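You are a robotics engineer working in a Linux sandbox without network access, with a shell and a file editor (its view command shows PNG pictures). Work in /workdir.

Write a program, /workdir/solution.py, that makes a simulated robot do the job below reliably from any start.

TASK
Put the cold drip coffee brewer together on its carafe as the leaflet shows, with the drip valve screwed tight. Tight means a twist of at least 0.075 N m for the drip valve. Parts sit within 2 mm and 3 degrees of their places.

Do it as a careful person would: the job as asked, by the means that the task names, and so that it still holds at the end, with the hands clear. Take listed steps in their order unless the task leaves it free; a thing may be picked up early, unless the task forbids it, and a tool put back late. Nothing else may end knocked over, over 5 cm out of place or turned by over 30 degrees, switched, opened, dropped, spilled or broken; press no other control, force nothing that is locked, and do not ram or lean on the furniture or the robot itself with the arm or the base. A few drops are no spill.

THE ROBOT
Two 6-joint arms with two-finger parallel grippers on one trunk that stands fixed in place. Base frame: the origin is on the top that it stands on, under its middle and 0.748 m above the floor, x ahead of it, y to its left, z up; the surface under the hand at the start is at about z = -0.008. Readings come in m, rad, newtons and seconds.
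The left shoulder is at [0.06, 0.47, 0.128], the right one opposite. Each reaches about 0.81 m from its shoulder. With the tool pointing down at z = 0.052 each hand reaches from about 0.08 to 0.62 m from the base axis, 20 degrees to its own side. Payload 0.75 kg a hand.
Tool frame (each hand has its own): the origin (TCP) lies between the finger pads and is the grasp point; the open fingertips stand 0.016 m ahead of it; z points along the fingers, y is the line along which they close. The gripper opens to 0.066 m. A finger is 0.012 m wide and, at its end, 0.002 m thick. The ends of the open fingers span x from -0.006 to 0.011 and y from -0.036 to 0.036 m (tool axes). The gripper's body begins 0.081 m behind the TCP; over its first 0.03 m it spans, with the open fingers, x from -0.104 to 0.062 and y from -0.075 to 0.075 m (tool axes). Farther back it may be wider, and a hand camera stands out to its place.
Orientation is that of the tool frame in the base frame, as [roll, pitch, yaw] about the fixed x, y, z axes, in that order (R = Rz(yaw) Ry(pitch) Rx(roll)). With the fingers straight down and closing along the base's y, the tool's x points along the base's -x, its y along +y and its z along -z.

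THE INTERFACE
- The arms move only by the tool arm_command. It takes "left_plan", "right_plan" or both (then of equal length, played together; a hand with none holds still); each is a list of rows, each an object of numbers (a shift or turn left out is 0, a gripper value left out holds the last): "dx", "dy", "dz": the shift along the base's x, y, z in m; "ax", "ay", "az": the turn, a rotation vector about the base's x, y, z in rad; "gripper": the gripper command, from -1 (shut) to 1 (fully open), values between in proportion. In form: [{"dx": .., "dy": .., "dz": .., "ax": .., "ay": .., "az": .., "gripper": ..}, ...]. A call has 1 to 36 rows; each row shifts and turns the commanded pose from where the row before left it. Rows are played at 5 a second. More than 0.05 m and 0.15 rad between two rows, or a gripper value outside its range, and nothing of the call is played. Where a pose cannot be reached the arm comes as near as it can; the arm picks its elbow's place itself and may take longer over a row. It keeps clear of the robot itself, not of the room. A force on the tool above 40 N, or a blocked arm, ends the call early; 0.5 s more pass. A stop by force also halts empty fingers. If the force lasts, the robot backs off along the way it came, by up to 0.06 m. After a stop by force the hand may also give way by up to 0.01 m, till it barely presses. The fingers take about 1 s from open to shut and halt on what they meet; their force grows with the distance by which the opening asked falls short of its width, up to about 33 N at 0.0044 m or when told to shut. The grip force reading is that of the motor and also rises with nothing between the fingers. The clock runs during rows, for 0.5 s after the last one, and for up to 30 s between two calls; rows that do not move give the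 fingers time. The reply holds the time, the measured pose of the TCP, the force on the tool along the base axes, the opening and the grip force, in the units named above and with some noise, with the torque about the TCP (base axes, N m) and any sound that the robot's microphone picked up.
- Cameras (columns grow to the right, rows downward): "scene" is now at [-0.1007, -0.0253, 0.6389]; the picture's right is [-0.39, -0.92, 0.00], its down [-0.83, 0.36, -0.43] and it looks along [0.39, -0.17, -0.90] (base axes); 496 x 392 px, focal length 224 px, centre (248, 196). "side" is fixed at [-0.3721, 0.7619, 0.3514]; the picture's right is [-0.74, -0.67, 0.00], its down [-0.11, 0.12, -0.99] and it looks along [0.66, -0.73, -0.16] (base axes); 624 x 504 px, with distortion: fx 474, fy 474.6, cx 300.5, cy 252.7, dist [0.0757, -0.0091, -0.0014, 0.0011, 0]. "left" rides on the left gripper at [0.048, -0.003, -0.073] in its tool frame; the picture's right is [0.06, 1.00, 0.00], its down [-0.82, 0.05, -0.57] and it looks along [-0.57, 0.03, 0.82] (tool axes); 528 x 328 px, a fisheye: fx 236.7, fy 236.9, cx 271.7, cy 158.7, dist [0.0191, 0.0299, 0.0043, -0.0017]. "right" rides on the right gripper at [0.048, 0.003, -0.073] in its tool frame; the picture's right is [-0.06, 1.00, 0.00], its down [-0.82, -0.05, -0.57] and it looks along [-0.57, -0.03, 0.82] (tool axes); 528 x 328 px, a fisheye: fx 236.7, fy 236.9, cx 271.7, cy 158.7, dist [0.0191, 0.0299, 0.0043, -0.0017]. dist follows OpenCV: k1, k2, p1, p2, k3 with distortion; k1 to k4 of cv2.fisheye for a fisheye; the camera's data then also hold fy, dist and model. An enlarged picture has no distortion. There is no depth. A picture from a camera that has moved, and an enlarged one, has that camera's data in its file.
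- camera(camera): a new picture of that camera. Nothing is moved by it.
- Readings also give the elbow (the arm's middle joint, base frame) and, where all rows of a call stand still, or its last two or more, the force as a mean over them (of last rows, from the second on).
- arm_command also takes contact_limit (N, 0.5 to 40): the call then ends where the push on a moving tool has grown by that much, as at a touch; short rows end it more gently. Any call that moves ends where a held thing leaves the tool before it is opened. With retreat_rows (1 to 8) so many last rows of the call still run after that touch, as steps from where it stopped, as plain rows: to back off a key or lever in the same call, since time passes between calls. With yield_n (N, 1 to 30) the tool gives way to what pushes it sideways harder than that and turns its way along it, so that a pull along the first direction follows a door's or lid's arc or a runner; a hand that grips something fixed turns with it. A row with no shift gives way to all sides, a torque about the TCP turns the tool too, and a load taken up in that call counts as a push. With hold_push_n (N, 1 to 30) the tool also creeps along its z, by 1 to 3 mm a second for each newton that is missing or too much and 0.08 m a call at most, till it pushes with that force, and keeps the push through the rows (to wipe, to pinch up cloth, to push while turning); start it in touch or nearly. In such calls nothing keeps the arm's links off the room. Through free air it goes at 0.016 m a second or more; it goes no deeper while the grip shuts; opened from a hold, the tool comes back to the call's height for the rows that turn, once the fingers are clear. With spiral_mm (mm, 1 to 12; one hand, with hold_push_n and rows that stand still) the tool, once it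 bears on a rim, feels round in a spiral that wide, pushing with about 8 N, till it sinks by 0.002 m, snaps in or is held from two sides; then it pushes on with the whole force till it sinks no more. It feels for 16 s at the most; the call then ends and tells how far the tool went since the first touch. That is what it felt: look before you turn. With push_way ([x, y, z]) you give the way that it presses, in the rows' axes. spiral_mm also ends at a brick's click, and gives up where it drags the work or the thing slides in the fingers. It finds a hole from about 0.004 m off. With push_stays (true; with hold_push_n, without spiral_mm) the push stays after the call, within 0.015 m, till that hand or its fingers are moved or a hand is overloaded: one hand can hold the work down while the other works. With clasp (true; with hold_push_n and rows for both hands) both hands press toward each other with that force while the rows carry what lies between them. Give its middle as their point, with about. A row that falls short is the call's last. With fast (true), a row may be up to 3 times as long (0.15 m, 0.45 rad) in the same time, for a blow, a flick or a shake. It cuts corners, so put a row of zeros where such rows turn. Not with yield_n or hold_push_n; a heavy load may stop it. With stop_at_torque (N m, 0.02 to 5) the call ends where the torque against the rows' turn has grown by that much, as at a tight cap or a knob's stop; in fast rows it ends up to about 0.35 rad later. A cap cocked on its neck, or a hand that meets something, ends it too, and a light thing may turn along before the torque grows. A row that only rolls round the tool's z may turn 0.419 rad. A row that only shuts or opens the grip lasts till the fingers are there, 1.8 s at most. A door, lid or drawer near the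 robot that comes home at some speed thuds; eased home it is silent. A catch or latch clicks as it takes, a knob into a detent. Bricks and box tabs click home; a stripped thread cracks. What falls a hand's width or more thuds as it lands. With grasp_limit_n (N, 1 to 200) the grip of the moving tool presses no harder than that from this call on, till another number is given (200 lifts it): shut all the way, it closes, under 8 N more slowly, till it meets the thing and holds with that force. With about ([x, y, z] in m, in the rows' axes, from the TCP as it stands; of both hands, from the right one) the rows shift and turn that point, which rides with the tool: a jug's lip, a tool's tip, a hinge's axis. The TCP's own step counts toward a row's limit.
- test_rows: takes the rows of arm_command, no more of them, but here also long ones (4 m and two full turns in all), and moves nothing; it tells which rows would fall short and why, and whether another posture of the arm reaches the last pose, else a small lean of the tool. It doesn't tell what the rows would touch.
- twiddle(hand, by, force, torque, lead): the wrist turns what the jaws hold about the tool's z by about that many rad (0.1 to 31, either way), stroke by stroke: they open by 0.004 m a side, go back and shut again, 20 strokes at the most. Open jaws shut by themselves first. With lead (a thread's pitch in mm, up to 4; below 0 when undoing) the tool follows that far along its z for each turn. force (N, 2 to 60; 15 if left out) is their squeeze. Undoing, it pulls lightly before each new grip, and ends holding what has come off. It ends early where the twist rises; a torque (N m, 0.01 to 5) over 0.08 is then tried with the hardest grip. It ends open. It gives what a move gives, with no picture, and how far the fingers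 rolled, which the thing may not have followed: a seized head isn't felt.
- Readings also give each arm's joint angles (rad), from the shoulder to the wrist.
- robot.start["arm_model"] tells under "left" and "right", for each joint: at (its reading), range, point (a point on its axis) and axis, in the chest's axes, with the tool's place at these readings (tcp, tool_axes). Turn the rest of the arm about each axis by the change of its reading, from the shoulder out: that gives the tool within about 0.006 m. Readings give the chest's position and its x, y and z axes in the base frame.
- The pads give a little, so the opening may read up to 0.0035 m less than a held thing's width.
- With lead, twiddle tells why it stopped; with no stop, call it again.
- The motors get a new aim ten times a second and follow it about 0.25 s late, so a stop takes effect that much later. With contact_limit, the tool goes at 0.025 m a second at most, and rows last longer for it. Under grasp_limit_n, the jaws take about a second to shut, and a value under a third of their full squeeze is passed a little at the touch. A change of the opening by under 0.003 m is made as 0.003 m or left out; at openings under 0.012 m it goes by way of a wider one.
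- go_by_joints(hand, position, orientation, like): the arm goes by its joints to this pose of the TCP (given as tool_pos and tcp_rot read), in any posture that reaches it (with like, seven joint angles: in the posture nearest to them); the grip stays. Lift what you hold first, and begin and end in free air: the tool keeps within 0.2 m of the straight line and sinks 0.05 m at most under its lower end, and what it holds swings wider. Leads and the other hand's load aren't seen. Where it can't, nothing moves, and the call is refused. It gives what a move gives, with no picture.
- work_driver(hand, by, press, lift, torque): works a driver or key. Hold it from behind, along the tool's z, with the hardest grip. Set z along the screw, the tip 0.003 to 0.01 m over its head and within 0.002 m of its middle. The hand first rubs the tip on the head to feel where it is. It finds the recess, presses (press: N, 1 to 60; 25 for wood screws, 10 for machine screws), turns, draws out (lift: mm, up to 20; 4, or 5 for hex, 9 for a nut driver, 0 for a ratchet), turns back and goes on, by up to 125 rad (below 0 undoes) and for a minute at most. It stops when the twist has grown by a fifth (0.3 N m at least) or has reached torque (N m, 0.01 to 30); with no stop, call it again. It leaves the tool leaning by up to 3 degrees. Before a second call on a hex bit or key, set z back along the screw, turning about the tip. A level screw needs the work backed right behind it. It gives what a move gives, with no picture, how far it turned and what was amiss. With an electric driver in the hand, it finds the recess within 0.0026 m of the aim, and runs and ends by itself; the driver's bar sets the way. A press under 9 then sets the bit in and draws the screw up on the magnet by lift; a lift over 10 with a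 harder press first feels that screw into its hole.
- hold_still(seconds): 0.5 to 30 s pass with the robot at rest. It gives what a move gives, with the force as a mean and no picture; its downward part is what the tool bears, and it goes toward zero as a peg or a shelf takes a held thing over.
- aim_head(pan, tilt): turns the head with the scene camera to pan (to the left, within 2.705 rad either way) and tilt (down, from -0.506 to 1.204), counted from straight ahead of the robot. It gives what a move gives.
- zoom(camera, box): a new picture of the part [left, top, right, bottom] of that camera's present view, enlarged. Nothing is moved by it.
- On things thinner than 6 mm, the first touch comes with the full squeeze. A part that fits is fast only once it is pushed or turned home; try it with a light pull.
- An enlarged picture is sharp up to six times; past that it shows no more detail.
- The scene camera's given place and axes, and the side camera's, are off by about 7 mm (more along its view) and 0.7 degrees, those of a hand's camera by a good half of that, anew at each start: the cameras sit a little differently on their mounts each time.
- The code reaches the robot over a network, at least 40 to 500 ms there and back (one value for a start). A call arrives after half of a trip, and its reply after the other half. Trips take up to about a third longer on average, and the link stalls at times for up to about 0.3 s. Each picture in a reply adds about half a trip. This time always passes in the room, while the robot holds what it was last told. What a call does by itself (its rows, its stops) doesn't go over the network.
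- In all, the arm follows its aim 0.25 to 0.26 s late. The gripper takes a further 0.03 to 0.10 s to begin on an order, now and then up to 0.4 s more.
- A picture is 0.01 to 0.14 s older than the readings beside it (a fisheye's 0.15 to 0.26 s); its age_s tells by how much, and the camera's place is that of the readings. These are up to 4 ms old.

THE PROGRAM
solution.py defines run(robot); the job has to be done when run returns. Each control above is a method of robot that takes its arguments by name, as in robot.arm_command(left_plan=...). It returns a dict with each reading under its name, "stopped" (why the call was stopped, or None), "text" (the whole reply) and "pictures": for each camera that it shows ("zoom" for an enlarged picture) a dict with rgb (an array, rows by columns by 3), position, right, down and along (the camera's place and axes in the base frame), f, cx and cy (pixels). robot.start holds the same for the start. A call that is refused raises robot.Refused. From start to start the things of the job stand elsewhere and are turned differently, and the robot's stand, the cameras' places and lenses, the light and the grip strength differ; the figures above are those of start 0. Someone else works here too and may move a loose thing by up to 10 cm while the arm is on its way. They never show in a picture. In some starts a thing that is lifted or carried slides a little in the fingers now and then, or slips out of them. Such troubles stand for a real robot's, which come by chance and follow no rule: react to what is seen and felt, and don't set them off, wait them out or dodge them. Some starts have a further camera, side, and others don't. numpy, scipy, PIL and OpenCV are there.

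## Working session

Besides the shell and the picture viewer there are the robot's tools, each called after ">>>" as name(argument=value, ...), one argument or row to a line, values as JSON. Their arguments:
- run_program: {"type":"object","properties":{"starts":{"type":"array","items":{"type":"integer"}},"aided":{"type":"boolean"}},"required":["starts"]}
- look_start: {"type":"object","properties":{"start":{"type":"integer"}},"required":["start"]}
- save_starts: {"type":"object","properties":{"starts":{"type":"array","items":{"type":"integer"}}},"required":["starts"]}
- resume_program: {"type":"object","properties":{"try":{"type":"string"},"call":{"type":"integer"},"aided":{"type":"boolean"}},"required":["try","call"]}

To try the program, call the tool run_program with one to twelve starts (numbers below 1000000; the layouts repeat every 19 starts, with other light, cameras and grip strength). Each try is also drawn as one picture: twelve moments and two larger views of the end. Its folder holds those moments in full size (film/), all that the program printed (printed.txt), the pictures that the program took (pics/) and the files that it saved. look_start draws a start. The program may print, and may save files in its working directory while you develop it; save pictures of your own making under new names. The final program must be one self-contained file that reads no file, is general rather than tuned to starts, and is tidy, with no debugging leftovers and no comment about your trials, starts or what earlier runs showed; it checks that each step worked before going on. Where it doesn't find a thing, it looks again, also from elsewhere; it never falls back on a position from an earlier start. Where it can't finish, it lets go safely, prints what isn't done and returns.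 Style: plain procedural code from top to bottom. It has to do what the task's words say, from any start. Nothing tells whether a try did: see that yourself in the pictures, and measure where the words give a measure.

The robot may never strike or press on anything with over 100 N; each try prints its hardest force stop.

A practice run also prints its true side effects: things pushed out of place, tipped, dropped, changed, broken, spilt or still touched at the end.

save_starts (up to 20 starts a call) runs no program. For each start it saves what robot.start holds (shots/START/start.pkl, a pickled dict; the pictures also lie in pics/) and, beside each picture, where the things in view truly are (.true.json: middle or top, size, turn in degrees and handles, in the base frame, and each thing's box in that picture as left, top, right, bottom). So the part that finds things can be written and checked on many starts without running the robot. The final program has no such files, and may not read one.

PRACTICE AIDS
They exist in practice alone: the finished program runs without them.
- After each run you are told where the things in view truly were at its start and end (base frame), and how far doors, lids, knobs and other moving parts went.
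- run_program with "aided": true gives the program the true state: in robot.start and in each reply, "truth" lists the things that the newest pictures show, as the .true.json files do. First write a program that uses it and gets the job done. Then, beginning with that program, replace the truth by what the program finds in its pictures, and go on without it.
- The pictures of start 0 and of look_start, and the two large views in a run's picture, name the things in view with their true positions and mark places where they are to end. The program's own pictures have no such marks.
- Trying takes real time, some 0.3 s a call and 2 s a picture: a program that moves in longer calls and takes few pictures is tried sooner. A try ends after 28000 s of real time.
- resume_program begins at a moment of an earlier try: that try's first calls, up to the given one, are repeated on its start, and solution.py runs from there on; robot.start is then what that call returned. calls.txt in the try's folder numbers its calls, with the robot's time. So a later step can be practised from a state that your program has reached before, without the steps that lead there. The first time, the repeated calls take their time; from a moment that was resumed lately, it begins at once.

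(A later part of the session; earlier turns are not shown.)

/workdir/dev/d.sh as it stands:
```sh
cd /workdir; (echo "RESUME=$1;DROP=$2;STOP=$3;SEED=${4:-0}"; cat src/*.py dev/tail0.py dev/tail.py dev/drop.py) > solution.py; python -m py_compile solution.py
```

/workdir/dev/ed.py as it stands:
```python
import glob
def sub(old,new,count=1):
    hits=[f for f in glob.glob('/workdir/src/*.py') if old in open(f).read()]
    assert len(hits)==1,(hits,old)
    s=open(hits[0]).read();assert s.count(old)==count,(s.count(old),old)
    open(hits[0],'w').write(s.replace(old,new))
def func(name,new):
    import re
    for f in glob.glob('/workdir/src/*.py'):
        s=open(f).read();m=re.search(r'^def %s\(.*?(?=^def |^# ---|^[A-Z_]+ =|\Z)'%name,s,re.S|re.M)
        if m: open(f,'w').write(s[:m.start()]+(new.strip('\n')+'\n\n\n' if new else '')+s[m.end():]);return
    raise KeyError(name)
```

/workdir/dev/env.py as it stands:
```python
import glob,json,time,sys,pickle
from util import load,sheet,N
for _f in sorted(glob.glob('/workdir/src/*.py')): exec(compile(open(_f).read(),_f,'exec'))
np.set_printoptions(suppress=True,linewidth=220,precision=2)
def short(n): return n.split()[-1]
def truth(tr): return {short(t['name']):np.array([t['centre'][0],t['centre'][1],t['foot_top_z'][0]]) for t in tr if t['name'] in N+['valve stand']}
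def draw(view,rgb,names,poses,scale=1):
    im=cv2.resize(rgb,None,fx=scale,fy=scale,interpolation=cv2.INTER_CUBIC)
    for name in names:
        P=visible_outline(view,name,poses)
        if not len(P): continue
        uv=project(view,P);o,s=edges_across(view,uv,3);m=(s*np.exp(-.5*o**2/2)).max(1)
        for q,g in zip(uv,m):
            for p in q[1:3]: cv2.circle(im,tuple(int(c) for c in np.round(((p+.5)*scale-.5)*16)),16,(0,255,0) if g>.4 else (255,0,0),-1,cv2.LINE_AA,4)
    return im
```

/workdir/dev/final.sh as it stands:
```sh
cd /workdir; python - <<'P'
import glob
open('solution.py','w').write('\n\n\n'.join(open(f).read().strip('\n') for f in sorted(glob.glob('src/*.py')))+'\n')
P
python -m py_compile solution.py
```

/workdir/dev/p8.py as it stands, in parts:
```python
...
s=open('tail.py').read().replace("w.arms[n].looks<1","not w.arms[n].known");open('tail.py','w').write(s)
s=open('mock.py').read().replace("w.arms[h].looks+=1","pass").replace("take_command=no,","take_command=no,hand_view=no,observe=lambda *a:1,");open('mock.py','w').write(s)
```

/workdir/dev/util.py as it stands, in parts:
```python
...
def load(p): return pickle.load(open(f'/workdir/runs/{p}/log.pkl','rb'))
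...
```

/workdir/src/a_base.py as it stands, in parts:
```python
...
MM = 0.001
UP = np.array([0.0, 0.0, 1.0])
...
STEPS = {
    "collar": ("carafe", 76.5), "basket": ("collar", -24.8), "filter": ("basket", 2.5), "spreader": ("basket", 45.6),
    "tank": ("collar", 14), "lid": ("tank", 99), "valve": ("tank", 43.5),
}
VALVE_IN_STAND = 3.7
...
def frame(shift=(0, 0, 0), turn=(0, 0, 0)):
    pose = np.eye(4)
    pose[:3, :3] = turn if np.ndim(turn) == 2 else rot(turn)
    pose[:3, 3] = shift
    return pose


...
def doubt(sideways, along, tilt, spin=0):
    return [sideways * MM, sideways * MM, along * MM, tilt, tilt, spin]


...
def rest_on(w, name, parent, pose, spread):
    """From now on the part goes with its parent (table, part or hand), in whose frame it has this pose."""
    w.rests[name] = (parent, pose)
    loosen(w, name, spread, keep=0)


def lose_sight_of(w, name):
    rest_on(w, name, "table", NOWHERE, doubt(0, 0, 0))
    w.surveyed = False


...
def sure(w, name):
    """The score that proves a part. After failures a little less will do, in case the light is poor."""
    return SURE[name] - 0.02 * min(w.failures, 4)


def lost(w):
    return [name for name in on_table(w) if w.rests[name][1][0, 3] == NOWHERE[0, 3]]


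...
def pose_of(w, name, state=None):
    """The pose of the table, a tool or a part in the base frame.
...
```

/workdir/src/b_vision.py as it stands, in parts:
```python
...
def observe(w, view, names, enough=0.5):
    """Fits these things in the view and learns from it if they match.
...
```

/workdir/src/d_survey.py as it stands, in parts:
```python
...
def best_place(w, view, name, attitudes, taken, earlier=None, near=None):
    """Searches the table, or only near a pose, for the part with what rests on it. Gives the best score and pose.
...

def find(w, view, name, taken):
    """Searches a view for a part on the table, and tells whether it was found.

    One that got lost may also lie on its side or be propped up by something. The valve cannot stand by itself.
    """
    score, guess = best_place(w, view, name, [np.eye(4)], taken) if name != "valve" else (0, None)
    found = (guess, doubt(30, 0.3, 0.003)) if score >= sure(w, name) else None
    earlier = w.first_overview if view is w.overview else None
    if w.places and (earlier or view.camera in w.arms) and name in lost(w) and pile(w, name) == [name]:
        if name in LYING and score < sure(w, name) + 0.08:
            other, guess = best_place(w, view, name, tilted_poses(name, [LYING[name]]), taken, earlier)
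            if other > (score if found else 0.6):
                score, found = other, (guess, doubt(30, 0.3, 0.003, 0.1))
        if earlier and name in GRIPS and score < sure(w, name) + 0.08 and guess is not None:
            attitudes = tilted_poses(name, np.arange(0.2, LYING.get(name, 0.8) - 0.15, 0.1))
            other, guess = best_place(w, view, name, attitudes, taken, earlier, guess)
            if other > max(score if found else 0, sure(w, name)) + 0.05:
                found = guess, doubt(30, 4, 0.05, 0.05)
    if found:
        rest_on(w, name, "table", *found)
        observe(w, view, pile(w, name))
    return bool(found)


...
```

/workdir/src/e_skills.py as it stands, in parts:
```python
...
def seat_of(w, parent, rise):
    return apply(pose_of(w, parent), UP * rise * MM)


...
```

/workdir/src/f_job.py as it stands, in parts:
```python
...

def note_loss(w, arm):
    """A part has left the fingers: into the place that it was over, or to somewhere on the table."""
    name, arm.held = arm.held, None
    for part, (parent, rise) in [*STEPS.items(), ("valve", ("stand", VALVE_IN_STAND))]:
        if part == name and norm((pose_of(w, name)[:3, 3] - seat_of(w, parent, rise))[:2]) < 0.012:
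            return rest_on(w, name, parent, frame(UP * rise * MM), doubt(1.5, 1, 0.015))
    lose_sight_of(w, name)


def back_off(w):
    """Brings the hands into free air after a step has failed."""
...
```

```bash
cd /workdir/dev && python - <<'E'
from ed import *
sub('''            if other > (score if found else 0.6):
''','''            if other > (score if found else 0.6 if earlier else sure(w, name)):
''')
sub('''def find(w, view, name, taken):
''','''def back_in_stand(w, view):
    """Whether the lost valve has dropped back into its stand."""
    rest_on(w, "valve", "stand", frame(UP * VALVE_IN_STAND * MM), doubt(1.5, 0.5, 0.015))
    if (observe(w, view, ["valve"], sure(w, "valve")) or 0) < sure(w, "valve"):
        lose_sight_of(w, "valve")
    return "valve" not in lost(w)


def find(w, view, name, taken):
''')
sub('''    score, guess = best_place(w, view, name, [np.eye(4)], taken) if name''','''    if name == "valve" and name in lost(w) and back_in_stand(w, view):
        return True
    score, guess = best_place(w, view, name, [np.eye(4)], taken) if name''')
func('note_loss','''
def note_loss(w, arm):
    """A part has left the fingers: into its place if it was over that, or else to somewhere on the table."""
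    name, arm.held = arm.held, None
    parent, rise = STEPS.get(name, (None, 0))
    if parent and norm((pose_of(w, name)[:3, 3] - seat_of(w, parent, rise))[:2]) < 0.012:
        rest_on(w, name, parent, frame(UP * rise * MM), doubt(1.5, 1, 0.015))
    else:
        lose_sight_of(w, name)
''')
E
awk 'length>120' ../src/*.py
cat > c72.py <<'E'
from off import *
for r in ('72','73','79'):
    w,rgb0,rgb=pickle.load(open('/tmp/w%s.pkl'%r,'rb'))
    print(back_in_stand(w,w.overview),back_in_stand(w,w.first_overview))
E
python c72.py; sh d.sh None "['filter','valve']" "'screw'"
```

```text
False True
False True
False True
```

>>> run_program(
  starts=[68,73,79,70,61],
)

```text
start 68: the program ran to its end; ended at 709 s after 445 calls; force stops 0; side effects: none; picture: runs/051_start68/film.png
truly, at the start (base frame, m): glass carafe middle [0.159, 0.059, 0.035], turned 164.0 degrees; wooden collar middle [0.362, -0.086, 0.004], turned -71.0 degrees; grounds basket middle [0.352, 0.022, 0.019], turned -19.0 degrees; mesh filter middle [0.373, 0.156, 0.013], turned -66.0 degrees; drip spreader middle [0.161, 0.182, 0.001], turned -46.0 degrees; drip tank middle [0.209, -0.068, 0.046], turned 90.0 degrees; wooden tank lid middle [0.334, -0.204, 0.006], turned 169.0 degrees; drip valve middle [0.203, -0.306, 0.048], turned 114.0 degrees; ball top middle [0.413, 0.27, 0.017], turned 82.0 degrees; small orange button middle [0.326, 0.288, 0.005], turned 82.0 degrees; small black button middle [0.265, 0.296, 0.005], turned 82.0 degrees; dust washer middle [0.422, 0.335, 0.014], turned 82.0 degrees; small black button middle [0.334, 0.349, 0.005], turned 82.0 degrees; peg board middle [0.422, 0.333, 0.005], turned -98.0 degrees; small orange button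 middle [0.274, 0.357, 0.005], turned 82.0 degrees; shaft sleeve middle [0.43, 0.392, 0.015], turned 82.0 degrees
truly, at the end (base frame, m): glass carafe middle [0.117, -0.167, 0.035], turned 102.0 degrees; wooden collar middle [0.117, -0.167, 0.081], turned -30.0 degrees; grounds basket middle [0.116, -0.167, 0.07], turned 9.0 degrees; mesh filter middle [0.117, -0.168, 0.067], turned -150.0 degrees; drip spreader middle [0.116, -0.168, 0.099], turned -58.0 degrees; drip tank middle [0.116, -0.168, 0.137], turned 100.0 degrees; wooden tank lid middle [0.115, -0.168, 0.196], turned 120.0 degrees; drip valve middle [0.116, -0.168, 0.179], turned 9.0 degrees; small black button middle [0.282, 0.417, 0.005], turned 82.0 degrees; valve stand middle [0.203, -0.306, 0.015], turned -67.0 degrees; small orange button middle [0.274, 0.357, 0.005], turned 82.0 degrees; small black button middle [0.342, 0.409, 0.005], turned 82.0 degrees; small black button middle [0.334, 0.349, 0.005], turned 82.0 degrees; small black button middle [0.265, 0.296, 0.005], turned 82.0 degrees; shaft sleeve middle [0.43, 0.392, 0.015], turned 82.0 degrees; arcade stick case middle [0.392, 0.604, 0.038], turned -98.0 degrees
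Not done: screw the valve tight (test over).
Not done: clear the hands (test over).
real 837 s, calls 645 s

start 73: the program ran to its end; ended at 885 s after 472 calls; force stops 0; side effects: none; picture: runs/051_start73/film.png
truly, at the start (base frame, m): glass carafe middle [0.377, -0.1, 0.043], turned -128.0 degrees; wooden collar middle [0.325, 0.077, 0.012], turned -105.0 degrees; grounds basket middle [0.438, 0.13, 0.026], turned 123.0 degrees; mesh filter middle [0.46, 0.043, 0.02], turned 112.0 degrees; drip spreader middle [0.214, 0.088, 0.009], turned 67.0 degrees; drip tank middle [0.214, -0.165, 0.053], turned -2.0 degrees; wooden tank lid middle [0.14, -0.036, 0.013], turned -169.0 degrees; drip valve middle [0.327, -0.28, 0.056], turned 121.0 degrees; small orange button middle [0.32, 0.301, 0.013], turned 87.0 degrees; ball top middle [0.408, 0.289, 0.025], turned 87.0 degrees; small black button middle [0.259, 0.304, 0.013], turned 87.0 degrees; small black button middle [0.323, 0.361, 0.013], turned 87.0 degrees; dust washer middle [0.412, 0.355, 0.021], turned 87.0 degrees; valve stand middle [0.328, -0.279, 0.023], turned -59.0 degrees; small orange button middle [0.262, 0.365, 0.013], turned 87.0 degrees; peg board middle [0.412, 0.353, 0.013], turned -93.0 degrees
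truly, at the end (base frame, m): glass carafe middle [0.195, -0.301, 0.043], turned -130.0 degrees; wooden collar middle [0.195, -0.3, 0.089], turned -58.0 degrees; grounds basket middle [0.195, -0.3, 0.077], turned -17.0 degrees; mesh filter middle [0.194, -0.301, 0.074], turned 81.0 degrees; drip spreader middle [0.195, -0.3, 0.106], turned 57.0 degrees; drip tank middle [0.196, -0.3, 0.144], turned -22.0 degrees; wooden tank lid middle [0.196, -0.299, 0.203], turned -149.0 degrees; drip valve middle [0.196, -0.3, 0.187], turned 161.0 degrees; small black button middle [0.266, 0.426, 0.013], turned 87.0 degrees; small black button middle [0.326, 0.422, 0.013], turned 87.0 degrees; small orange button middle [0.262, 0.365, 0.013], turned 87.0 degrees; valve stand middle [0.327, -0.28, 0.023], turned -59.0 degrees; small black button middle [0.323, 0.361, 0.013], turned 87.0 degrees; shaft sleeve middle [0.415, 0.413, 0.023], turned 87.0 degrees; small black button middle [0.259, 0.304, 0.013], turned 87.0 degrees; arcade stick case middle [0.361, 0.621, 0.046], turned -93.0 degrees
Not done: screw the valve tight (test over).
Not done: clear the hands (test over).
real 981 s, calls 793 s

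start 79: the program ran to its end; ended at 752 s after 472 calls; force stops 0; side effects: none; picture: runs/051_start79/film.png
truly, at the start (base frame, m): glass carafe middle [0.343, 0.034, 0.041], turned -132.0 degrees; wooden collar middle [0.107, 0.099, 0.01], turned -92.0 degrees; grounds basket middle [0.25, -0.087, 0.025], turned 64.0 degrees; mesh filter middle [0.205, 0.195, 0.018], turned 172.0 degrees; drip spreader middle [0.133, -0.013, 0.007], turned 99.0 degrees; drip tank middle [0.407, -0.326, 0.051], turned 76.0 degrees; wooden tank lid middle [0.314, -0.173, 0.011], turned -8.0 degrees; drip valve middle [0.268, -0.31, 0.054], turned 116.0 degrees; tea set leaflet middle [0.434, -0.636, 0.131], turned -88.0 degrees; ball top middle [0.345, 0.248, 0.023], turned 92.0 degrees; brewer leaflet middle [0.564, -0.099, 0.131], turned -85.0 degrees; valve stand middle [0.269, -0.31, 0.021], turned -64.0 degrees; small orange button middle [0.256, 0.252, 0.011], turned 92.0 degrees; small black button middle [0.195, 0.25, 0.011], turned 92.0 degrees; dust washer middle [0.343, 0.314, 0.019], turned 92.0 degrees; peg board middle [0.343, 0.312, 0.011], turned -88.0 degrees
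truly, at the end (base frame, m): glass carafe middle [0.146, -0.168, 0.041], turned -165.0 degrees; wooden collar middle [0.146, -0.167, 0.087], turned 106.0 degrees; grounds basket middle [0.146, -0.167, 0.076], turned 74.0 degrees; mesh filter middle [0.147, -0.167, 0.072], turned 114.0 degrees; drip spreader middle [0.146, -0.167, 0.104], turned 179.0 degrees; drip tank middle [0.146, -0.167, 0.142], turned 6.0 degrees; wooden tank lid middle [0.146, -0.167, 0.201], turned 22.0 degrees; drip valve middle [0.146, -0.167, 0.185], turned -87.0 degrees; arcade stick case middle [0.269, 0.575, 0.044], turned -88.0 degrees; small black button middle [0.252, 0.374, 0.011], turned 92.0 degrees; small black button middle [0.191, 0.372, 0.011], turned 92.0 degrees; shaft sleeve middle [0.341, 0.372, 0.021], turned 92.0 degrees; valve stand middle [0.269, -0.31, 0.021], turned -65.0 degrees; small black button middle [0.254, 0.313, 0.011], turned 92.0 degrees; small orange button middle [0.193, 0.311, 0.011], turned 92.0 degrees; dust washer middle [0.343, 0.314, 0.019], turned 92.0 degrees
Not done: screw the valve tight (test over).
Not done: clear the hands (test over).
real 888 s, calls 681 s

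start 70: the program ran to its end; ended at 889 s after 498 calls; force stops 0; side effects: none; picture: runs/051_start70/film.png
truly, at the start (base frame, m): glass carafe middle [0.383, -0.109, 0.038], turned -50.0 degrees; wooden collar middle [0.24, -0.166, 0.007], turned 8.0 degrees; grounds basket middle [0.283, -0.012, 0.021], turned -91.0 degrees; mesh filter middle [0.238, 0.074, 0.015], turned 80.0 degrees; drip spreader middle [0.187, -0.013, 0.004], turned 78.0 degrees; drip tank middle [0.372, -0.334, 0.048], turned 138.0 degrees; wooden tank lid middle [0.121, -0.109, 0.008], turned 2.0 degrees; drip valve middle [0.158, -0.309, 0.051], turned 62.0 degrees; ball top middle [0.415, 0.258, 0.02], turned 81.0 degrees; brewer leaflet middle [0.579, -0.079, 0.128], turned -97.0 degrees; small orange button middle [0.328, 0.278, 0.008], turned 81.0 degrees; valve stand middle [0.159, -0.309, 0.018], turned -118.0 degrees; small black button middle [0.268, 0.288, 0.008], turned 81.0 degrees; dust washer middle [0.425, 0.323, 0.016], turned 81.0 degrees; peg board middle [0.425, 0.321, 0.008], turned -99.0 degrees; small black button middle [0.337, 0.339, 0.008], turned 81.0 degrees
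truly, at the end (base frame, m): glass carafe middle [0.26, -0.179, 0.038], turned -86.0 degrees; wooden collar middle [0.26, -0.178, 0.084], turned -43.0 degrees; grounds basket middle [0.26, -0.178, 0.072], turned 139.0 degrees; mesh filter middle [0.26, -0.178, 0.069], turned 53.0 degrees; drip spreader middle [0.26, -0.177, 0.101], turned -25.0 degrees; drip tank middle [0.26, -0.178, 0.139], turned 55.0 degrees; wooden tank lid middle [0.26, -0.178, 0.198], turned -20.0 degrees; drip valve middle [0.26, -0.178, 0.182], turned 141.0 degrees; small black button middle [0.287, 0.409, 0.008], turned 81.0 degrees; small black button middle [0.347, 0.399, 0.008], turned 81.0 degrees; valve stand middle [0.158, -0.309, 0.018], turned -118.0 degrees; small orange button middle [0.277, 0.348, 0.008], turned 81.0 degrees; small black button middle [0.337, 0.339, 0.008], turned 81.0 degrees; small black button middle [0.268, 0.288, 0.008], turned 81.0 degrees; arcade stick case middle [0.402, 0.593, 0.041], turned -99.0 degrees; shaft sleeve middle [0.434, 0.38, 0.018], turned 81.0 degrees
Not done: screw the valve tight (test over).
Not done: clear the hands (test over).
real 1004 s, calls 809 s

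start 61: the program ran to its end; ended at 870 s after 483 calls; force stops 0; side effects: none; picture: runs/051_start61/film.png
truly, at the start (base frame, m): glass carafe middle [0.221, -0.065, 0.034], turned 18.0 degrees; wooden collar middle [0.174, -0.255, 0.003], turned -137.0 degrees; grounds basket middle [0.143, 0.062, 0.018], turned 151.0 degrees; mesh filter middle [0.406, 0.012, 0.012], turned -133.0 degrees; drip spreader middle [0.255, 0.05, 0.0], turned 111.0 degrees; drip tank middle [0.351, -0.084, 0.045], turned -13.0 degrees; wooden tank lid middle [0.409, -0.288, 0.005], turned 93.0 degrees; drip valve middle [0.284, -0.271, 0.047], turned 92.0 degrees; valve stand middle [0.285, -0.271, 0.014], turned -88.0 degrees; brewer leaflet middle [0.561, 0.014, 0.124], turned -97.0 degrees; ball top middle [0.392, 0.287, 0.016], turned 87.0 degrees; small orange button middle [0.304, 0.299, 0.004], turned 87.0 degrees; small black button middle [0.243, 0.302, 0.004], turned 87.0 degrees; tea set leaflet middle [0.4, -0.601, 0.124], turned -93.0 degrees; small black button middle [0.307, 0.36, 0.004], turned 87.0 degrees; small orange button middle [0.246, 0.363, 0.004], turned 87.0 degrees
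truly, at the end (base frame, m): glass carafe middle [0.132, -0.117, 0.034], turned 37.0 degrees; wooden collar middle [0.132, -0.116, 0.08], turned -165.0 degrees; grounds basket middle [0.131, -0.116, 0.069], turned -68.0 degrees; mesh filter middle [0.131, -0.115, 0.066], turned -14.0 degrees; drip spreader middle [0.131, -0.116, 0.098], turned -39.0 degrees; drip tank middle [0.132, -0.115, 0.136], turned 7.0 degrees; wooden tank lid middle [0.132, -0.115, 0.195], turned 23.0 degrees; drip valve middle [0.132, -0.115, 0.178], turned 142.0 degrees; small black button middle [0.25, 0.424, 0.004], turned 87.0 degrees; small black button middle [0.31, 0.421, 0.004], turned 87.0 degrees; small orange button middle [0.246, 0.363, 0.004], turned 87.0 degrees; small black button middle [0.307, 0.36, 0.004], turned 87.0 degrees; shaft sleeve middle [0.399, 0.411, 0.014], turned 87.0 degrees; small black button middle [0.243, 0.302, 0.004], turned 87.0 degrees; arcade stick case middle [0.346, 0.619, 0.037], turned -93.0 degrees; dust washer middle [0.396, 0.353, 0.013], turned 87.0 degrees
Not done: screw the valve tight (test over).
Not done: clear the hands (test over).
real 970 s, calls 799 s
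```

```bash
cd /workdir && sh dev/final.sh && cp solution.py final_v6.py && rm -rf src_v6 && cp -r src src_v6 && awk 'length>120' solution.py; wc solution.py; grep -n "open(\|pickle\|truth\|RESUME" solution.py; python -m pyflakes solution.py 2>&1 | head -3; rm -f runs/05[01]*/log.pkl runs/049*/log.pkl; df -h /workdir | tail -1
```

```text
 1462  9166 67271 solution.py
python3.13: No module named pyflakes
/dev/vda        252G   19G   63G  23% /
```

>>> run_program(
  starts=[81,82,83,84,85,86,87,88,89,90],
)

```text
start 81: the program ran to its end; ended at 704 s after 400 calls; force stops 0; side effects: none; picture: runs/052_start81/film.png
truly, at the start (base frame, m): glass carafe middle [0.334, -0.292, 0.038], turned -135.0 degrees; wooden collar middle [0.225, 0.13, 0.007], turned -24.0 degrees; grounds basket middle [0.225, 0.016, 0.022], turned 48.0 degrees; mesh filter middle [0.201, 0.238, 0.016], turned 116.0 degrees; drip spreader middle [0.305, -0.063, 0.004], turned 66.0 degrees; drip tank middle [0.437, 0.041, 0.049], turned -5.0 degrees; wooden tank lid middle [0.151, -0.152, 0.009], turned -57.0 degrees; drip valve middle [0.193, -0.268, 0.051], turned 56.0 degrees; shaft sleeve middle [0.441, 0.37, 0.018], turned 77.0 degrees; small black button middle [0.355, 0.395, 0.008], turned 77.0 degrees; arcade stick case middle [0.423, 0.585, 0.041], turned -103.0 degrees; small black button middle [0.296, 0.408, 0.008], turned 77.0 degrees; dust washer middle [0.428, 0.314, 0.017], turned 77.0 degrees; small black button middle [0.342, 0.335, 0.008], turned 77.0 degrees; tea set leaflet middle [0.276, -0.628, 0.129], turned -103.0 degrees; small orange button middle [0.282, 0.349, 0.008], turned 77.0 degrees
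truly, at the end (base frame, m): glass carafe middle [0.334, -0.293, 0.038], turned -137.0 degrees; wooden collar middle [0.334, -0.294, 0.084], turned 141.0 degrees; grounds basket middle [0.334, -0.295, 0.073], turned 104.0 degrees; mesh filter middle [0.334, -0.295, 0.07], turned 132.0 degrees; drip spreader middle [0.335, -0.295, 0.102], turned 131.0 degrees; drip tank middle [0.334, -0.295, 0.14], turned -66.0 degrees; wooden tank lid middle [0.334, -0.295, 0.199], turned -9.0 degrees; drip valve middle [0.334, -0.295, 0.179], turned 125.0 degrees; tea set leaflet middle [0.276, -0.628, 0.129], turned -103.0 degrees; small black button middle [0.296, 0.408, 0.008], turned 77.0 degrees; small orange button middle [0.282, 0.349, 0.008], turned 77.0 degrees; small black button middle [0.355, 0.395, 0.008], turned 77.0 degrees; small black button middle [0.342, 0.335, 0.008], turned 77.0 degrees; small black button middle [0.269, 0.289, 0.008], turned 77.0 degrees; arcade stick case middle [0.423, 0.585, 0.041], turned -103.0 degrees; shaft sleeve middle [0.441, 0.37, 0.018], turned 77.0 degrees
The brewer is put together and its valve is tight.

start 82: the program ran to its end; ended at 739 s after 415 calls; force stops 0; side effects: none; picture: runs/052_start82/film.png
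truly, at the start (base frame, m): glass carafe middle [0.28, -0.02, 0.042], turned 92.0 degrees; wooden collar middle [0.41, 0.118, 0.011], turned 136.0 degrees; grounds basket middle [0.376, -0.04, 0.025], turned -84.0 degrees; mesh filter middle [0.192, 0.047, 0.019], turned 167.0 degrees; drip spreader middle [0.218, 0.155, 0.008], turned -177.0 degrees; drip tank middle [0.324, -0.161, 0.052], turned -169.0 degrees; wooden tank lid middle [0.203, -0.156, 0.012], turned -2.0 degrees; drip valve middle [0.412, -0.267, 0.055], turned 84.0 degrees; valve stand middle [0.413, -0.267, 0.022], turned -96.0 degrees; brewer leaflet middle [0.591, -0.058, 0.132], turned -91.0 degrees; small orange button middle [0.297, 0.306, 0.012], turned 90.0 degrees; ball top middle [0.386, 0.299, 0.024], turned 90.0 degrees; small black button middle [0.236, 0.306, 0.012], turned 90.0 degrees; small black button middle [0.297, 0.367, 0.012], turned 90.0 degrees; small orange button middle [0.236, 0.367, 0.012], turned 90.0 degrees; dust washer middle [0.386, 0.365, 0.02], turned 90.0 degrees
truly, at the end (base frame, m): glass carafe middle [0.259, -0.279, 0.042], turned 57.0 degrees; wooden collar middle [0.26, -0.279, 0.088], turned -23.0 degrees; grounds basket middle [0.26, -0.28, 0.076], turned 175.0 degrees; mesh filter middle [0.261, -0.279, 0.073], turned 144.0 degrees; drip spreader middle [0.261, -0.28, 0.105], turned 143.0 degrees; drip tank middle [0.26, -0.28, 0.143], turned -176.0 degrees; wooden tank lid middle [0.26, -0.28, 0.202], turned -30.0 degrees; drip valve middle [0.26, -0.28, 0.183], turned -22.0 degrees; small black button middle [0.236, 0.428, 0.012], turned 90.0 degrees; small black button middle [0.297, 0.428, 0.012], turned 90.0 degrees; small orange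 button middle [0.236, 0.367, 0.012], turned 90.0 degrees; tea set leaflet middle [0.443, -0.587, 0.132], turned -90.0 degrees; small black button middle [0.297, 0.367, 0.012], turned 90.0 degrees; shaft sleeve middle [0.386, 0.423, 0.022], turned 90.0 degrees; dust washer middle [0.386, 0.365, 0.02], turned 90.0 degrees; arcade stick case middle [0.322, 0.628, 0.045], turned -90.0 degrees
The brewer is put together and its valve is tight.

start 83: the program ran to its end; ended at 709 s after 394 calls; force stops 0; side effects: none; picture: runs/052_start83/film.png
truly, at the start (base frame, m): glass carafe middle [0.329, 0.099, 0.035], turned 127.0 degrees; wooden collar middle [0.288, -0.154, 0.004], turned 127.0 degrees; grounds basket middle [0.429, -0.164, 0.019], turned 61.0 degrees; mesh filter middle [0.269, -0.03, 0.013], turned 115.0 degrees; drip spreader middle [0.392, -0.04, 0.001], turned 121.0 degrees; drip tank middle [0.412, -0.257, 0.046], turned 89.0 degrees; wooden tank lid middle [0.146, -0.078, 0.006], turned -162.0 degrees; drip valve middle [0.323, -0.265, 0.048], turned 116.0 degrees; valve stand middle [0.324, -0.265, 0.015], turned -64.0 degrees; small orange button middle [0.289, 0.307, 0.005], turned 91.0 degrees; ball top middle [0.378, 0.302, 0.017], turned 91.0 degrees; small black button middle [0.228, 0.307, 0.005], turned 91.0 degrees; brewer leaflet middle [0.599, -0.04, 0.125], turned -90.0 degrees; small black button middle [0.288, 0.368, 0.005], turned 91.0 degrees; small orange button middle [0.227, 0.368, 0.005], turned 91.0 degrees; dust washer middle [0.377, 0.368, 0.014], turned 91.0 degrees
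truly, at the end (base frame, m): glass carafe middle [0.146, -0.217, 0.035], turned -98.0 degrees; wooden collar middle [0.147, -0.218, 0.081], turned -155.0 degrees; grounds basket middle [0.147, -0.218, 0.07], turned 33.0 degrees; mesh filter middle [0.147, -0.217, 0.067], turned 107.0 degrees; drip spreader middle [0.147, -0.217, 0.099], turned -2.0 degrees; drip tank middle [0.147, -0.217, 0.137], turned -24.0 degrees; wooden tank lid middle [0.147, -0.218, 0.196], turned 144.0 degrees; drip valve middle [0.147, -0.217, 0.176], turned 110.0 degrees; small black button middle [0.226, 0.429, 0.005], turned 91.0 degrees; small black button middle [0.287, 0.429, 0.005], turned 91.0 degrees; small orange button middle [0.227, 0.368, 0.005], turned 91.0 degrees; small black button middle [0.288, 0.368, 0.005], turned 91.0 degrees; shaft sleeve middle [0.376, 0.426, 0.015], turned 91.0 degrees; tea set leaflet middle [0.447, -0.584, 0.125], turned -89.0 degrees; dust washer middle [0.377, 0.368, 0.014], turned 91.0 degrees; small black button middle [0.228, 0.307, 0.005], turned 91.0 degrees
The brewer is put together and its valve is tight.

start 84: the program ran to its end; ended at 645 s after 382 calls; force stops 0; side effects: none; picture: runs/052_start84/film.png
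truly, at the start (base frame, m): glass carafe middle [0.071, -0.156, 0.034], turned -63.0 degrees; wooden collar middle [0.129, 0.014, 0.003], turned -146.0 degrees; grounds basket middle [0.261, -0.035, 0.017], turned 30.0 degrees; mesh filter middle [0.31, 0.045, 0.011], turned -96.0 degrees; drip spreader middle [0.317, 0.114, 0.0], turned -96.0 degrees; drip tank middle [0.28, -0.172, 0.044], turned 37.0 degrees; wooden tank lid middle [0.406, -0.177, 0.004], turned 117.0 degrees; drip valve middle [0.319, -0.335, 0.047], turned 78.0 degrees; shaft sleeve middle [0.421, 0.38, 0.014], turned 82.0 degrees; small black button middle [0.334, 0.399, 0.004], turned 82.0 degrees; arcade stick case middle [0.387, 0.593, 0.037], turned -98.0 degrees; dust washer middle [0.413, 0.323, 0.012], turned 82.0 degrees; small black button middle [0.274, 0.408, 0.004], turned 82.0 degrees; small black button middle [0.325, 0.338, 0.004], turned 82.0 degrees; peg board middle [0.412, 0.321, 0.004], turned -98.0 degrees; small orange button middle [0.265, 0.347, 0.004], turned 82.0 degrees
truly, at the end (base frame, m): glass carafe middle [0.073, -0.158, 0.034], turned -68.0 degrees; wooden collar middle [0.073, -0.159, 0.08], turned -23.0 degrees; grounds basket middle [0.072, -0.159, 0.068], turned 44.0 degrees; mesh filter middle [0.073, -0.159, 0.065], turned -103.0 degrees; drip spreader middle [0.073, -0.159, 0.097], turned -134.0 degrees; drip tank middle [0.072, -0.158, 0.135], turned 70.0 degrees; wooden tank lid middle [0.072, -0.159, 0.194], turned 40.0 degrees; drip valve middle [0.072, -0.158, 0.175], turned 41.0 degrees; tea set leaflet middle [0.33, -0.627, 0.124], turned -98.0 degrees; small black button middle [0.274, 0.408, 0.004], turned 82.0 degrees; small black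 button middle [0.334, 0.399, 0.004], turned 82.0 degrees; small orange button middle [0.265, 0.347, 0.004], turned 82.0 degrees; valve stand middle [0.318, -0.336, 0.014], turned -103.0 degrees; small black button middle [0.325, 0.338, 0.004], turned 82.0 degrees; arcade stick case middle [0.387, 0.593, 0.037], turned -98.0 degrees; shaft sleeve middle [0.421, 0.38, 0.014], turned 82.0 degrees
The brewer is put together and its valve is tight.

start 85: the program ran to its end; ended at 705 s after 364 calls; force stops 0; side effects: none; picture: runs/052_start85/film.png
truly, at the start (base frame, m): glass carafe middle [0.196, -0.105, 0.034], turned 137.0 degrees; wooden collar middle [0.163, -0.249, 0.003], turned -172.0 degrees; grounds basket middle [0.308, 0.028, 0.017], turned -136.0 degrees; mesh filter middle [0.388, -0.101, 0.011], turned 97.0 degrees; drip spreader middle [0.434, 0.131, 0.0], turned 39.0 degrees; drip tank middle [0.359, -0.23, 0.044], turned 54.0 degrees; wooden tank lid middle [0.397, -0.019, 0.004], turned -171.0 degrees; drip valve middle [0.378, -0.357, 0.047], turned 54.0 degrees; ball top middle [0.401, 0.226, 0.016], turned 91.0 degrees; small orange button middle [0.312, 0.232, 0.004], turned 91.0 degrees; small black button middle [0.251, 0.231, 0.004], turned 91.0 degrees; small black button middle [0.311, 0.293, 0.004], turned 91.0 degrees; dust washer middle [0.4, 0.292, 0.012], turned 91.0 degrees; small orange button middle [0.25, 0.292, 0.004], turned 91.0 degrees; peg board middle [0.4, 0.29, 0.004], turned -89.0 degrees; shaft sleeve middle [0.399, 0.35, 0.014], turned 91.0 degrees
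truly, at the end (base frame, m): glass carafe middle [0.197, -0.106, 0.034], turned 134.0 degrees; wooden collar middle [0.198, -0.106, 0.08], turned -176.0 degrees; grounds basket middle [0.198, -0.106, 0.068], turned -129.0 degrees; mesh filter middle [0.197, -0.106, 0.065], turned 24.0 degrees; drip spreader middle [0.198, -0.105, 0.097], turned -9.0 degrees; drip tank middle [0.198, -0.105, 0.135], turned -29.0 degrees; wooden tank lid middle [0.199, -0.105, 0.194], turned -165.0 degrees; drip valve middle [0.198, -0.105, 0.175], turned 11.0 degrees; arcade stick case middle [0.331, 0.554, 0.037], turned -89.0 degrees; small black button middle [0.249, 0.353, 0.004], turned 91.0 degrees; small black button middle [0.31, 0.354, 0.004], turned 91.0 degrees; small orange button middle [0.25, 0.292, 0.004], turned 91.0 degrees; shaft sleeve middle [0.399, 0.35, 0.014], turned 91.0 degrees; valve stand middle [0.379, -0.358, 0.014], turned -127.0 degrees; small black button middle [0.311, 0.293, 0.004], turned 91.0 degrees; tea set leaflet middle [0.475, -0.659, 0.124], turned -89.0 degrees
The brewer is put together and its valve is tight.

start 86: the program ran to its end; ended at 708 s after 397 calls; force stops 0; side effects: none; picture: runs/052_start86/film.png
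truly, at the start (base frame, m): glass carafe middle [0.409, -0.018, 0.037], turned -176.0 degrees; wooden collar middle [0.31, 0.168, 0.006], turned 73.0 degrees; grounds basket middle [0.259, -0.094, 0.021], turned 59.0 degrees; mesh filter middle [0.424, 0.104, 0.015], turned 135.0 degrees; drip spreader middle [0.265, 0.028, 0.003], turned -163.0 degrees; drip tank middle [0.357, -0.122, 0.048], turned 68.0 degrees; wooden tank lid middle [0.151, -0.146, 0.008], turned -28.0 degrees; drip valve middle [0.188, -0.293, 0.05], turned 88.0 degrees; ball top middle [0.389, 0.282, 0.019], turned 88.0 degrees; valve stand middle [0.189, -0.293, 0.017], turned -92.0 degrees; small orange button middle [0.3, 0.292, 0.007], turned 88.0 degrees; brewer leaflet middle [0.609, -0.075, 0.127], turned -92.0 degrees; small black button middle [0.239, 0.294, 0.007], turned 88.0 degrees; dust washer middle [0.391, 0.348, 0.016], turned 88.0 degrees; peg board middle [0.391, 0.346, 0.007], turned -92.0 degrees; small black button middle [0.302, 0.353, 0.007], turned 88.0 degrees
truly, at the end (base frame, m): glass carafe middle [0.267, -0.215, 0.037], turned 89.0 degrees; wooden collar middle [0.267, -0.214, 0.083], turned 27.0 degrees; grounds basket middle [0.267, -0.214, 0.072], turned 47.0 degrees; mesh filter middle [0.266, -0.215, 0.069], turned -82.0 degrees; drip spreader middle [0.266, -0.215, 0.101], turned -127.0 degrees; drip tank middle [0.267, -0.215, 0.139], turned 50.0 degrees; wooden tank lid middle [0.267, -0.215, 0.198], turned -25.0 degrees; drip valve middle [0.267, -0.215, 0.178], turned -50.0 degrees; small black button middle [0.243, 0.416, 0.007], turned 88.0 degrees; small black button middle [0.304, 0.414, 0.007], turned 88.0 degrees; small orange button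 middle [0.241, 0.355, 0.007], turned 88.0 degrees; tea set leaflet middle [0.42, -0.605, 0.127], turned -92.0 degrees; small black button middle [0.302, 0.353, 0.007], turned 88.0 degrees; shaft sleeve middle [0.393, 0.406, 0.017], turned 88.0 degrees; arcade stick case middle [0.334, 0.613, 0.04], turned -92.0 degrees; dust washer middle [0.391, 0.348, 0.016], turned 88.0 degrees
The brewer is put together and its valve is tight.

start 87: the program ran to its end; ended at 820 s after 420 calls; force stops 0; side effects: none; picture: runs/052_start87/film.png
truly, at the start (base frame, m): glass carafe middle [0.159, 0.059, 0.041], turned 164.0 degrees; wooden collar middle [0.362, -0.086, 0.01], turned -71.0 degrees; grounds basket middle [0.352, 0.022, 0.025], turned -19.0 degrees; mesh filter middle [0.373, 0.156, 0.019], turned -66.0 degrees; drip spreader middle [0.162, 0.182, 0.007], turned -46.0 degrees; drip tank middle [0.209, -0.068, 0.052], turned 90.0 degrees; wooden tank lid middle [0.334, -0.204, 0.012], turned 169.0 degrees; drip valve middle [0.203, -0.306, 0.054], turned 114.0 degrees; brewer leaflet middle [0.604, -0.105, 0.132], turned -98.0 degrees; small orange button middle [0.326, 0.288, 0.011], turned 82.0 degrees; ball top middle [0.413, 0.269, 0.023], turned 82.0 degrees; small black button middle [0.266, 0.296, 0.011], turned 82.0 degrees; valve stand middle [0.204, -0.305, 0.021], turned -66.0 degrees; small black button middle [0.334, 0.349, 0.011], turned 82.0 degrees; small orange button middle [0.274, 0.357, 0.011], turned 82.0 degrees; dust washer middle [0.422, 0.335, 0.02], turned 82.0 degrees
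truly, at the end (base frame, m): glass carafe middle [0.124, -0.176, 0.041], turned 83.0 degrees; wooden collar middle [0.124, -0.175, 0.087], turned -43.0 degrees; grounds basket middle [0.124, -0.175, 0.076], turned 10.0 degrees; mesh filter middle [0.125, -0.176, 0.073], turned 147.0 degrees; drip spreader middle [0.124, -0.175, 0.105], turned -59.0 degrees; drip tank middle [0.124, -0.175, 0.143], turned 78.0 degrees; wooden tank lid middle [0.125, -0.175, 0.202], turned 102.0 degrees; drip valve middle [0.124, -0.175, 0.182], turned 87.0 degrees; tea set leaflet middle [0.354, -0.617, 0.132], turned -98.0 degrees; small black button middle [0.282, 0.417, 0.011], turned 82.0 degrees; small black button middle [0.342, 0.409, 0.011], turned 82.0 degrees; small orange button middle [0.274, 0.357, 0.011], turned 82.0 degrees; small black button middle [0.334, 0.349, 0.011], turned 82.0 degrees; valve stand middle [0.202, -0.307, 0.021], turned -67.0 degrees; small black button middle [0.266, 0.296, 0.011], turned 82.0 degrees; shaft sleeve middle [0.43, 0.392, 0.021], turned 82.0 degrees
The brewer is put together and its valve is tight.

start 88: the program ran to its end; ended at 722 s after 445 calls; force stops 0; side effects: none; picture: runs/052_start88/film.png
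truly, at the start (base frame, m): glass carafe middle [0.112, -0.25, 0.042], turned -156.0 degrees; wooden collar middle [0.208, -0.007, 0.011], turned 90.0 degrees; grounds basket middle [0.39, -0.032, 0.025], turned 41.0 degrees; mesh filter middle [0.195, 0.102, 0.019], turned 31.0 degrees; drip spreader middle [0.428, -0.126, 0.008], turned -93.0 degrees; drip tank middle [0.333, -0.251, 0.052], turned -20.0 degrees; wooden tank lid middle [0.29, -0.139, 0.012], turned 83.0 degrees; drip valve middle [0.267, -0.375, 0.055], turned 74.0 degrees; arcade stick case middle [0.419, 0.561, 0.045], turned -101.0 degrees; small black button middle [0.359, 0.369, 0.012], turned 79.0 degrees; shaft sleeve middle [0.445, 0.348, 0.022], turned 79.0 degrees; valve stand middle [0.268, -0.375, 0.022], turned -106.0 degrees; small black button middle [0.299, 0.38, 0.012], turned 79.0 degrees; small black button middle [0.347, 0.309, 0.012], turned 79.0 degrees; tea set leaflet middle [0.318, -0.656, 0.132], turned -101.0 degrees; dust washer middle [0.435, 0.291, 0.02], turned 79.0 degrees
truly, at the end (base frame, m): glass carafe middle [0.114, -0.249, 0.042], turned -162.0 degrees; wooden collar middle [0.115, -0.248, 0.088], turned 90.0 degrees; grounds basket middle [0.115, -0.249, 0.076], turned 118.0 degrees; mesh filter middle [0.116, -0.249, 0.073], turned 11.0 degrees; drip spreader middle [0.115, -0.249, 0.105], turned 175.0 degrees; drip tank middle [0.116, -0.248, 0.143], turned -96.0 degrees; wooden tank lid middle [0.115, -0.247, 0.202], turned 79.0 degrees; drip valve middle [0.116, -0.248, 0.183], turned 11.0 degrees; tea set leaflet middle [0.318, -0.656, 0.132], turned -101.0 degrees; small black button middle [0.299, 0.38, 0.012], turned 79.0 degrees; valve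 stand middle [0.267, -0.375, 0.022], turned -106.0 degrees; small black button middle [0.359, 0.369, 0.012], turned 79.0 degrees; small orange button middle [0.288, 0.32, 0.012], turned 79.0 degrees; arcade stick case middle [0.419, 0.561, 0.045], turned -101.0 degrees; small black button middle [0.347, 0.309, 0.012], turned 79.0 degrees; small black button middle [0.276, 0.26, 0.012], turned 79.0 degrees
The brewer is put together and its valve is tight.

start 89: the program ran to its end; ended at 606 s after 380 calls; force stops 0; side effects: none; picture: runs/052_start89/film.png
truly, at the start (base frame, m): glass carafe middle [0.383, -0.109, 0.035], turned -50.0 degrees; wooden collar middle [0.24, -0.166, 0.004], turned 8.0 degrees; grounds basket middle [0.283, -0.012, 0.019], turned -91.0 degrees; mesh filter middle [0.238, 0.074, 0.013], turned 80.0 degrees; drip spreader middle [0.187, -0.013, 0.001], turned 78.0 degrees; drip tank middle [0.372, -0.334, 0.046], turned 138.0 degrees; wooden tank lid middle [0.121, -0.109, 0.006], turned 2.0 degrees; drip valve middle [0.158, -0.309, 0.048], turned 62.0 degrees; valve stand middle [0.159, -0.309, 0.015], turned -118.0 degrees; brewer leaflet middle [0.579, -0.079, 0.125], turned -97.0 degrees; ball top middle [0.415, 0.258, 0.017], turned 81.0 degrees; small orange button middle [0.328, 0.278, 0.005], turned 81.0 degrees; small black button middle [0.268, 0.288, 0.005], turned 81.0 degrees; small black button middle [0.337, 0.339, 0.005], turned 81.0 degrees; dust washer middle [0.425, 0.323, 0.014], turned 81.0 degrees; small orange button middle [0.277, 0.348, 0.005], turned 81.0 degrees
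truly, at the end (base frame, m): glass carafe middle [0.272, -0.284, 0.035], turned -145.0 degrees; wooden collar middle [0.272, -0.284, 0.081], turned 8.0 degrees; grounds basket middle [0.273, -0.284, 0.07], turned 117.0 degrees; mesh filter middle [0.272, -0.284, 0.067], turned 48.0 degrees; drip spreader middle [0.273, -0.285, 0.099], turned 61.0 degrees; drip tank middle [0.273, -0.285, 0.137], turned 29.0 degrees; wooden tank lid middle [0.273, -0.285, 0.196], turned -46.0 degrees; drip valve middle [0.273, -0.285, 0.176], turned 43.0 degrees; tea set leaflet middle [0.334, -0.627, 0.125], turned -99.0 degrees; small black button middle [0.287, 0.409, 0.005], turned 81.0 degrees; small black button middle [0.347, 0.399, 0.005], turned 81.0 degrees; small orange button middle [0.277, 0.348, 0.005], turned 81.0 degrees; small black button middle [0.337, 0.339, 0.005], turned 81.0 degrees; arcade stick case middle [0.402, 0.593, 0.038], turned -99.0 degrees; small black button middle [0.268, 0.288, 0.005], turned 81.0 degrees; shaft sleeve middle [0.434, 0.38, 0.015], turned 81.0 degrees
The brewer is put together and its valve is tight.

start 90: the program ran to its end; ended at 656 s after 366 calls; force stops 0; side effects: none; picture: runs/052_start90/film.png
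truly, at the start (base frame, m): glass carafe middle [0.279, -0.215, 0.037], turned 155.0 degrees; wooden collar middle [0.176, 0.147, 0.006], turned 109.0 degrees; grounds basket middle [0.303, -0.07, 0.021], turned -171.0 degrees; mesh filter middle [0.447, 0.041, 0.015], turned -83.0 degrees; drip spreader middle [0.171, -0.116, 0.003], turned 152.0 degrees; drip tank middle [0.193, 0.006, 0.048], turned 65.0 degrees; wooden tank lid middle [0.396, -0.222, 0.008], turned -124.0 degrees; drip valve middle [0.168, -0.382, 0.05], turned 81.0 degrees; arcade stick case middle [0.388, 0.538, 0.04], turned -100.0 degrees; shaft sleeve middle [0.418, 0.325, 0.017], turned 80.0 degrees; small black button middle [0.331, 0.345, 0.007], turned 80.0 degrees; valve stand middle [0.169, -0.382, 0.017], turned -99.0 degrees; small black button middle [0.271, 0.355, 0.007], turned 80.0 degrees; dust washer middle [0.409, 0.268, 0.016], turned 80.0 degrees; small black button middle [0.321, 0.285, 0.007], turned 80.0 degrees; peg board middle [0.408, 0.266, 0.007], turned -100.0 degrees
truly, at the end (base frame, m): glass carafe middle [0.279, -0.215, 0.037], turned 154.0 degrees; wooden collar middle [0.279, -0.216, 0.083], turned -32.0 degrees; grounds basket middle [0.28, -0.215, 0.072], turned 178.0 degrees; mesh filter middle [0.28, -0.216, 0.069], turned -153.0 degrees; drip spreader middle [0.279, -0.215, 0.101], turned 131.0 degrees; drip tank middle [0.28, -0.215, 0.139], turned 46.0 degrees; wooden tank lid middle [0.281, -0.215, 0.198], turned 153.0 degrees; drip valve middle [0.28, -0.215, 0.178], turned -116.0 degrees; tea set leaflet middle [0.308, -0.68, 0.127], turned -100.0 degrees; small black button middle [0.271, 0.355, 0.007], turned 80.0 degrees; valve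 stand middle [0.169, -0.382, 0.017], turned -99.0 degrees; arcade stick case middle [0.388, 0.538, 0.04], turned -100.0 degrees; small black button middle [0.331, 0.345, 0.007], turned 80.0 degrees; small orange button middle [0.261, 0.295, 0.007], turned 80.0 degrees; small black button middle [0.321, 0.285, 0.007], turned 80.0 degrees; shaft sleeve middle [0.418, 0.325, 0.017], turned 80.0 degrees
The brewer is put together and its valve is tight.
```

```bash
cd /workdir/dev && cat retries.py; python retries.py 052; tail -28 ../runs/052_start90/calls.txt | cut -c1-200 | tr '\n' ';'; python - <<'E'
import glob
from PIL import Image
ims=[Image.open(sorted(glob.glob(d+'/film/*.png'))[-1]).convert('RGB') for d in sorted(glob.glob('/workdir/runs/052_*'))]
print(ims[0].size, Image.open('/workdir/runs/052_start81/film.png').size)
E
```

```text
import glob,sys,os
from PIL import Image,ImageDraw
rows=[]
for d in sorted(glob.glob(f'runs/{sys.argv[1]}_start*')):
    calls=[l.split() for l in open(d+'/calls.txt')]
    z=[int(c[0]) for c in calls if c[3]=='zoom']
    pics=sorted(glob.glob(d+'/pics/*_zoom.png'),key=lambda f:int(os.path.basename(f).split('_')[0]))
    assert len(z)==len(pics),(len(z),len(pics))
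    last=-99
    for c in calls:
        n=int(c[0])
        if c[3]=='hold_still':
            if n-last>7:
                k=max(i for i,x in enumerate(z) if x<n)
                rows.append((d.split('start')[1],n,[(z[i],pics[i]) for i in (k-1,k)]))
            last=n
W=Image.new('RGB',(3*520,160*((len(rows)+2)//3)))
for r,(s,n,ps) in enumerate(rows):
    for j,(c,p) in enumerate(ps):
        im=Image.open(p).resize((252,157));ImageDraw.Draw(im).text((3,3),f's{s} retry@{n} pic@{c}',fill=(255,255,0))
        W.paste(im,((r%3)*520+j*253,(r//3)*160))
W.save('/tmp/retries.png');print(len(rows))
339 586.7 s arm_command;340 588.2 s arm_command;341 590.5 s arm_command;342 594.2 s arm_command;343 594.4 s zoom;344 597.7 s arm_command;345 598.8 s arm_command;346 600.2 s arm_command;347 602.1 s arm_command;348 609.8 s arm_command;349 611.3 s arm_command;350 613.3 s arm_command;351 617.0 s arm_command;352 617.2 s zoom;353 620.4 s arm_command;354 621.9 s arm_command;355 623.6 s arm_command;356 629.0 s arm_command;357 630.3 s arm_command;358 631.8 s arm_command;359 633.3 s arm_command;360 634.8 s arm_command;361 637.1 s arm_command;362 639.6 s arm_command;363 641.7 s arm_command;364 644.0 s arm_command;365 652.0 s arm_command;366 655.9 s arm_command;(640, 400) (1280, 1000)Traceback (most recent call last):
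    fh = fp.fileno()
         ^^^^^^^^^
AttributeError: '_idat' object has no attribute 'fileno'

During handling of the above exception, another exception occurred:

Traceback (most recent call last):
  File "/workdir/dev/retries.py", line 22, in <module>
    W.save('/tmp/retries.png');print(len(rows))
    ~~~~~~^^^^^^^^^^^^^^^^^^^^
ValueError: cannot write empty image
```

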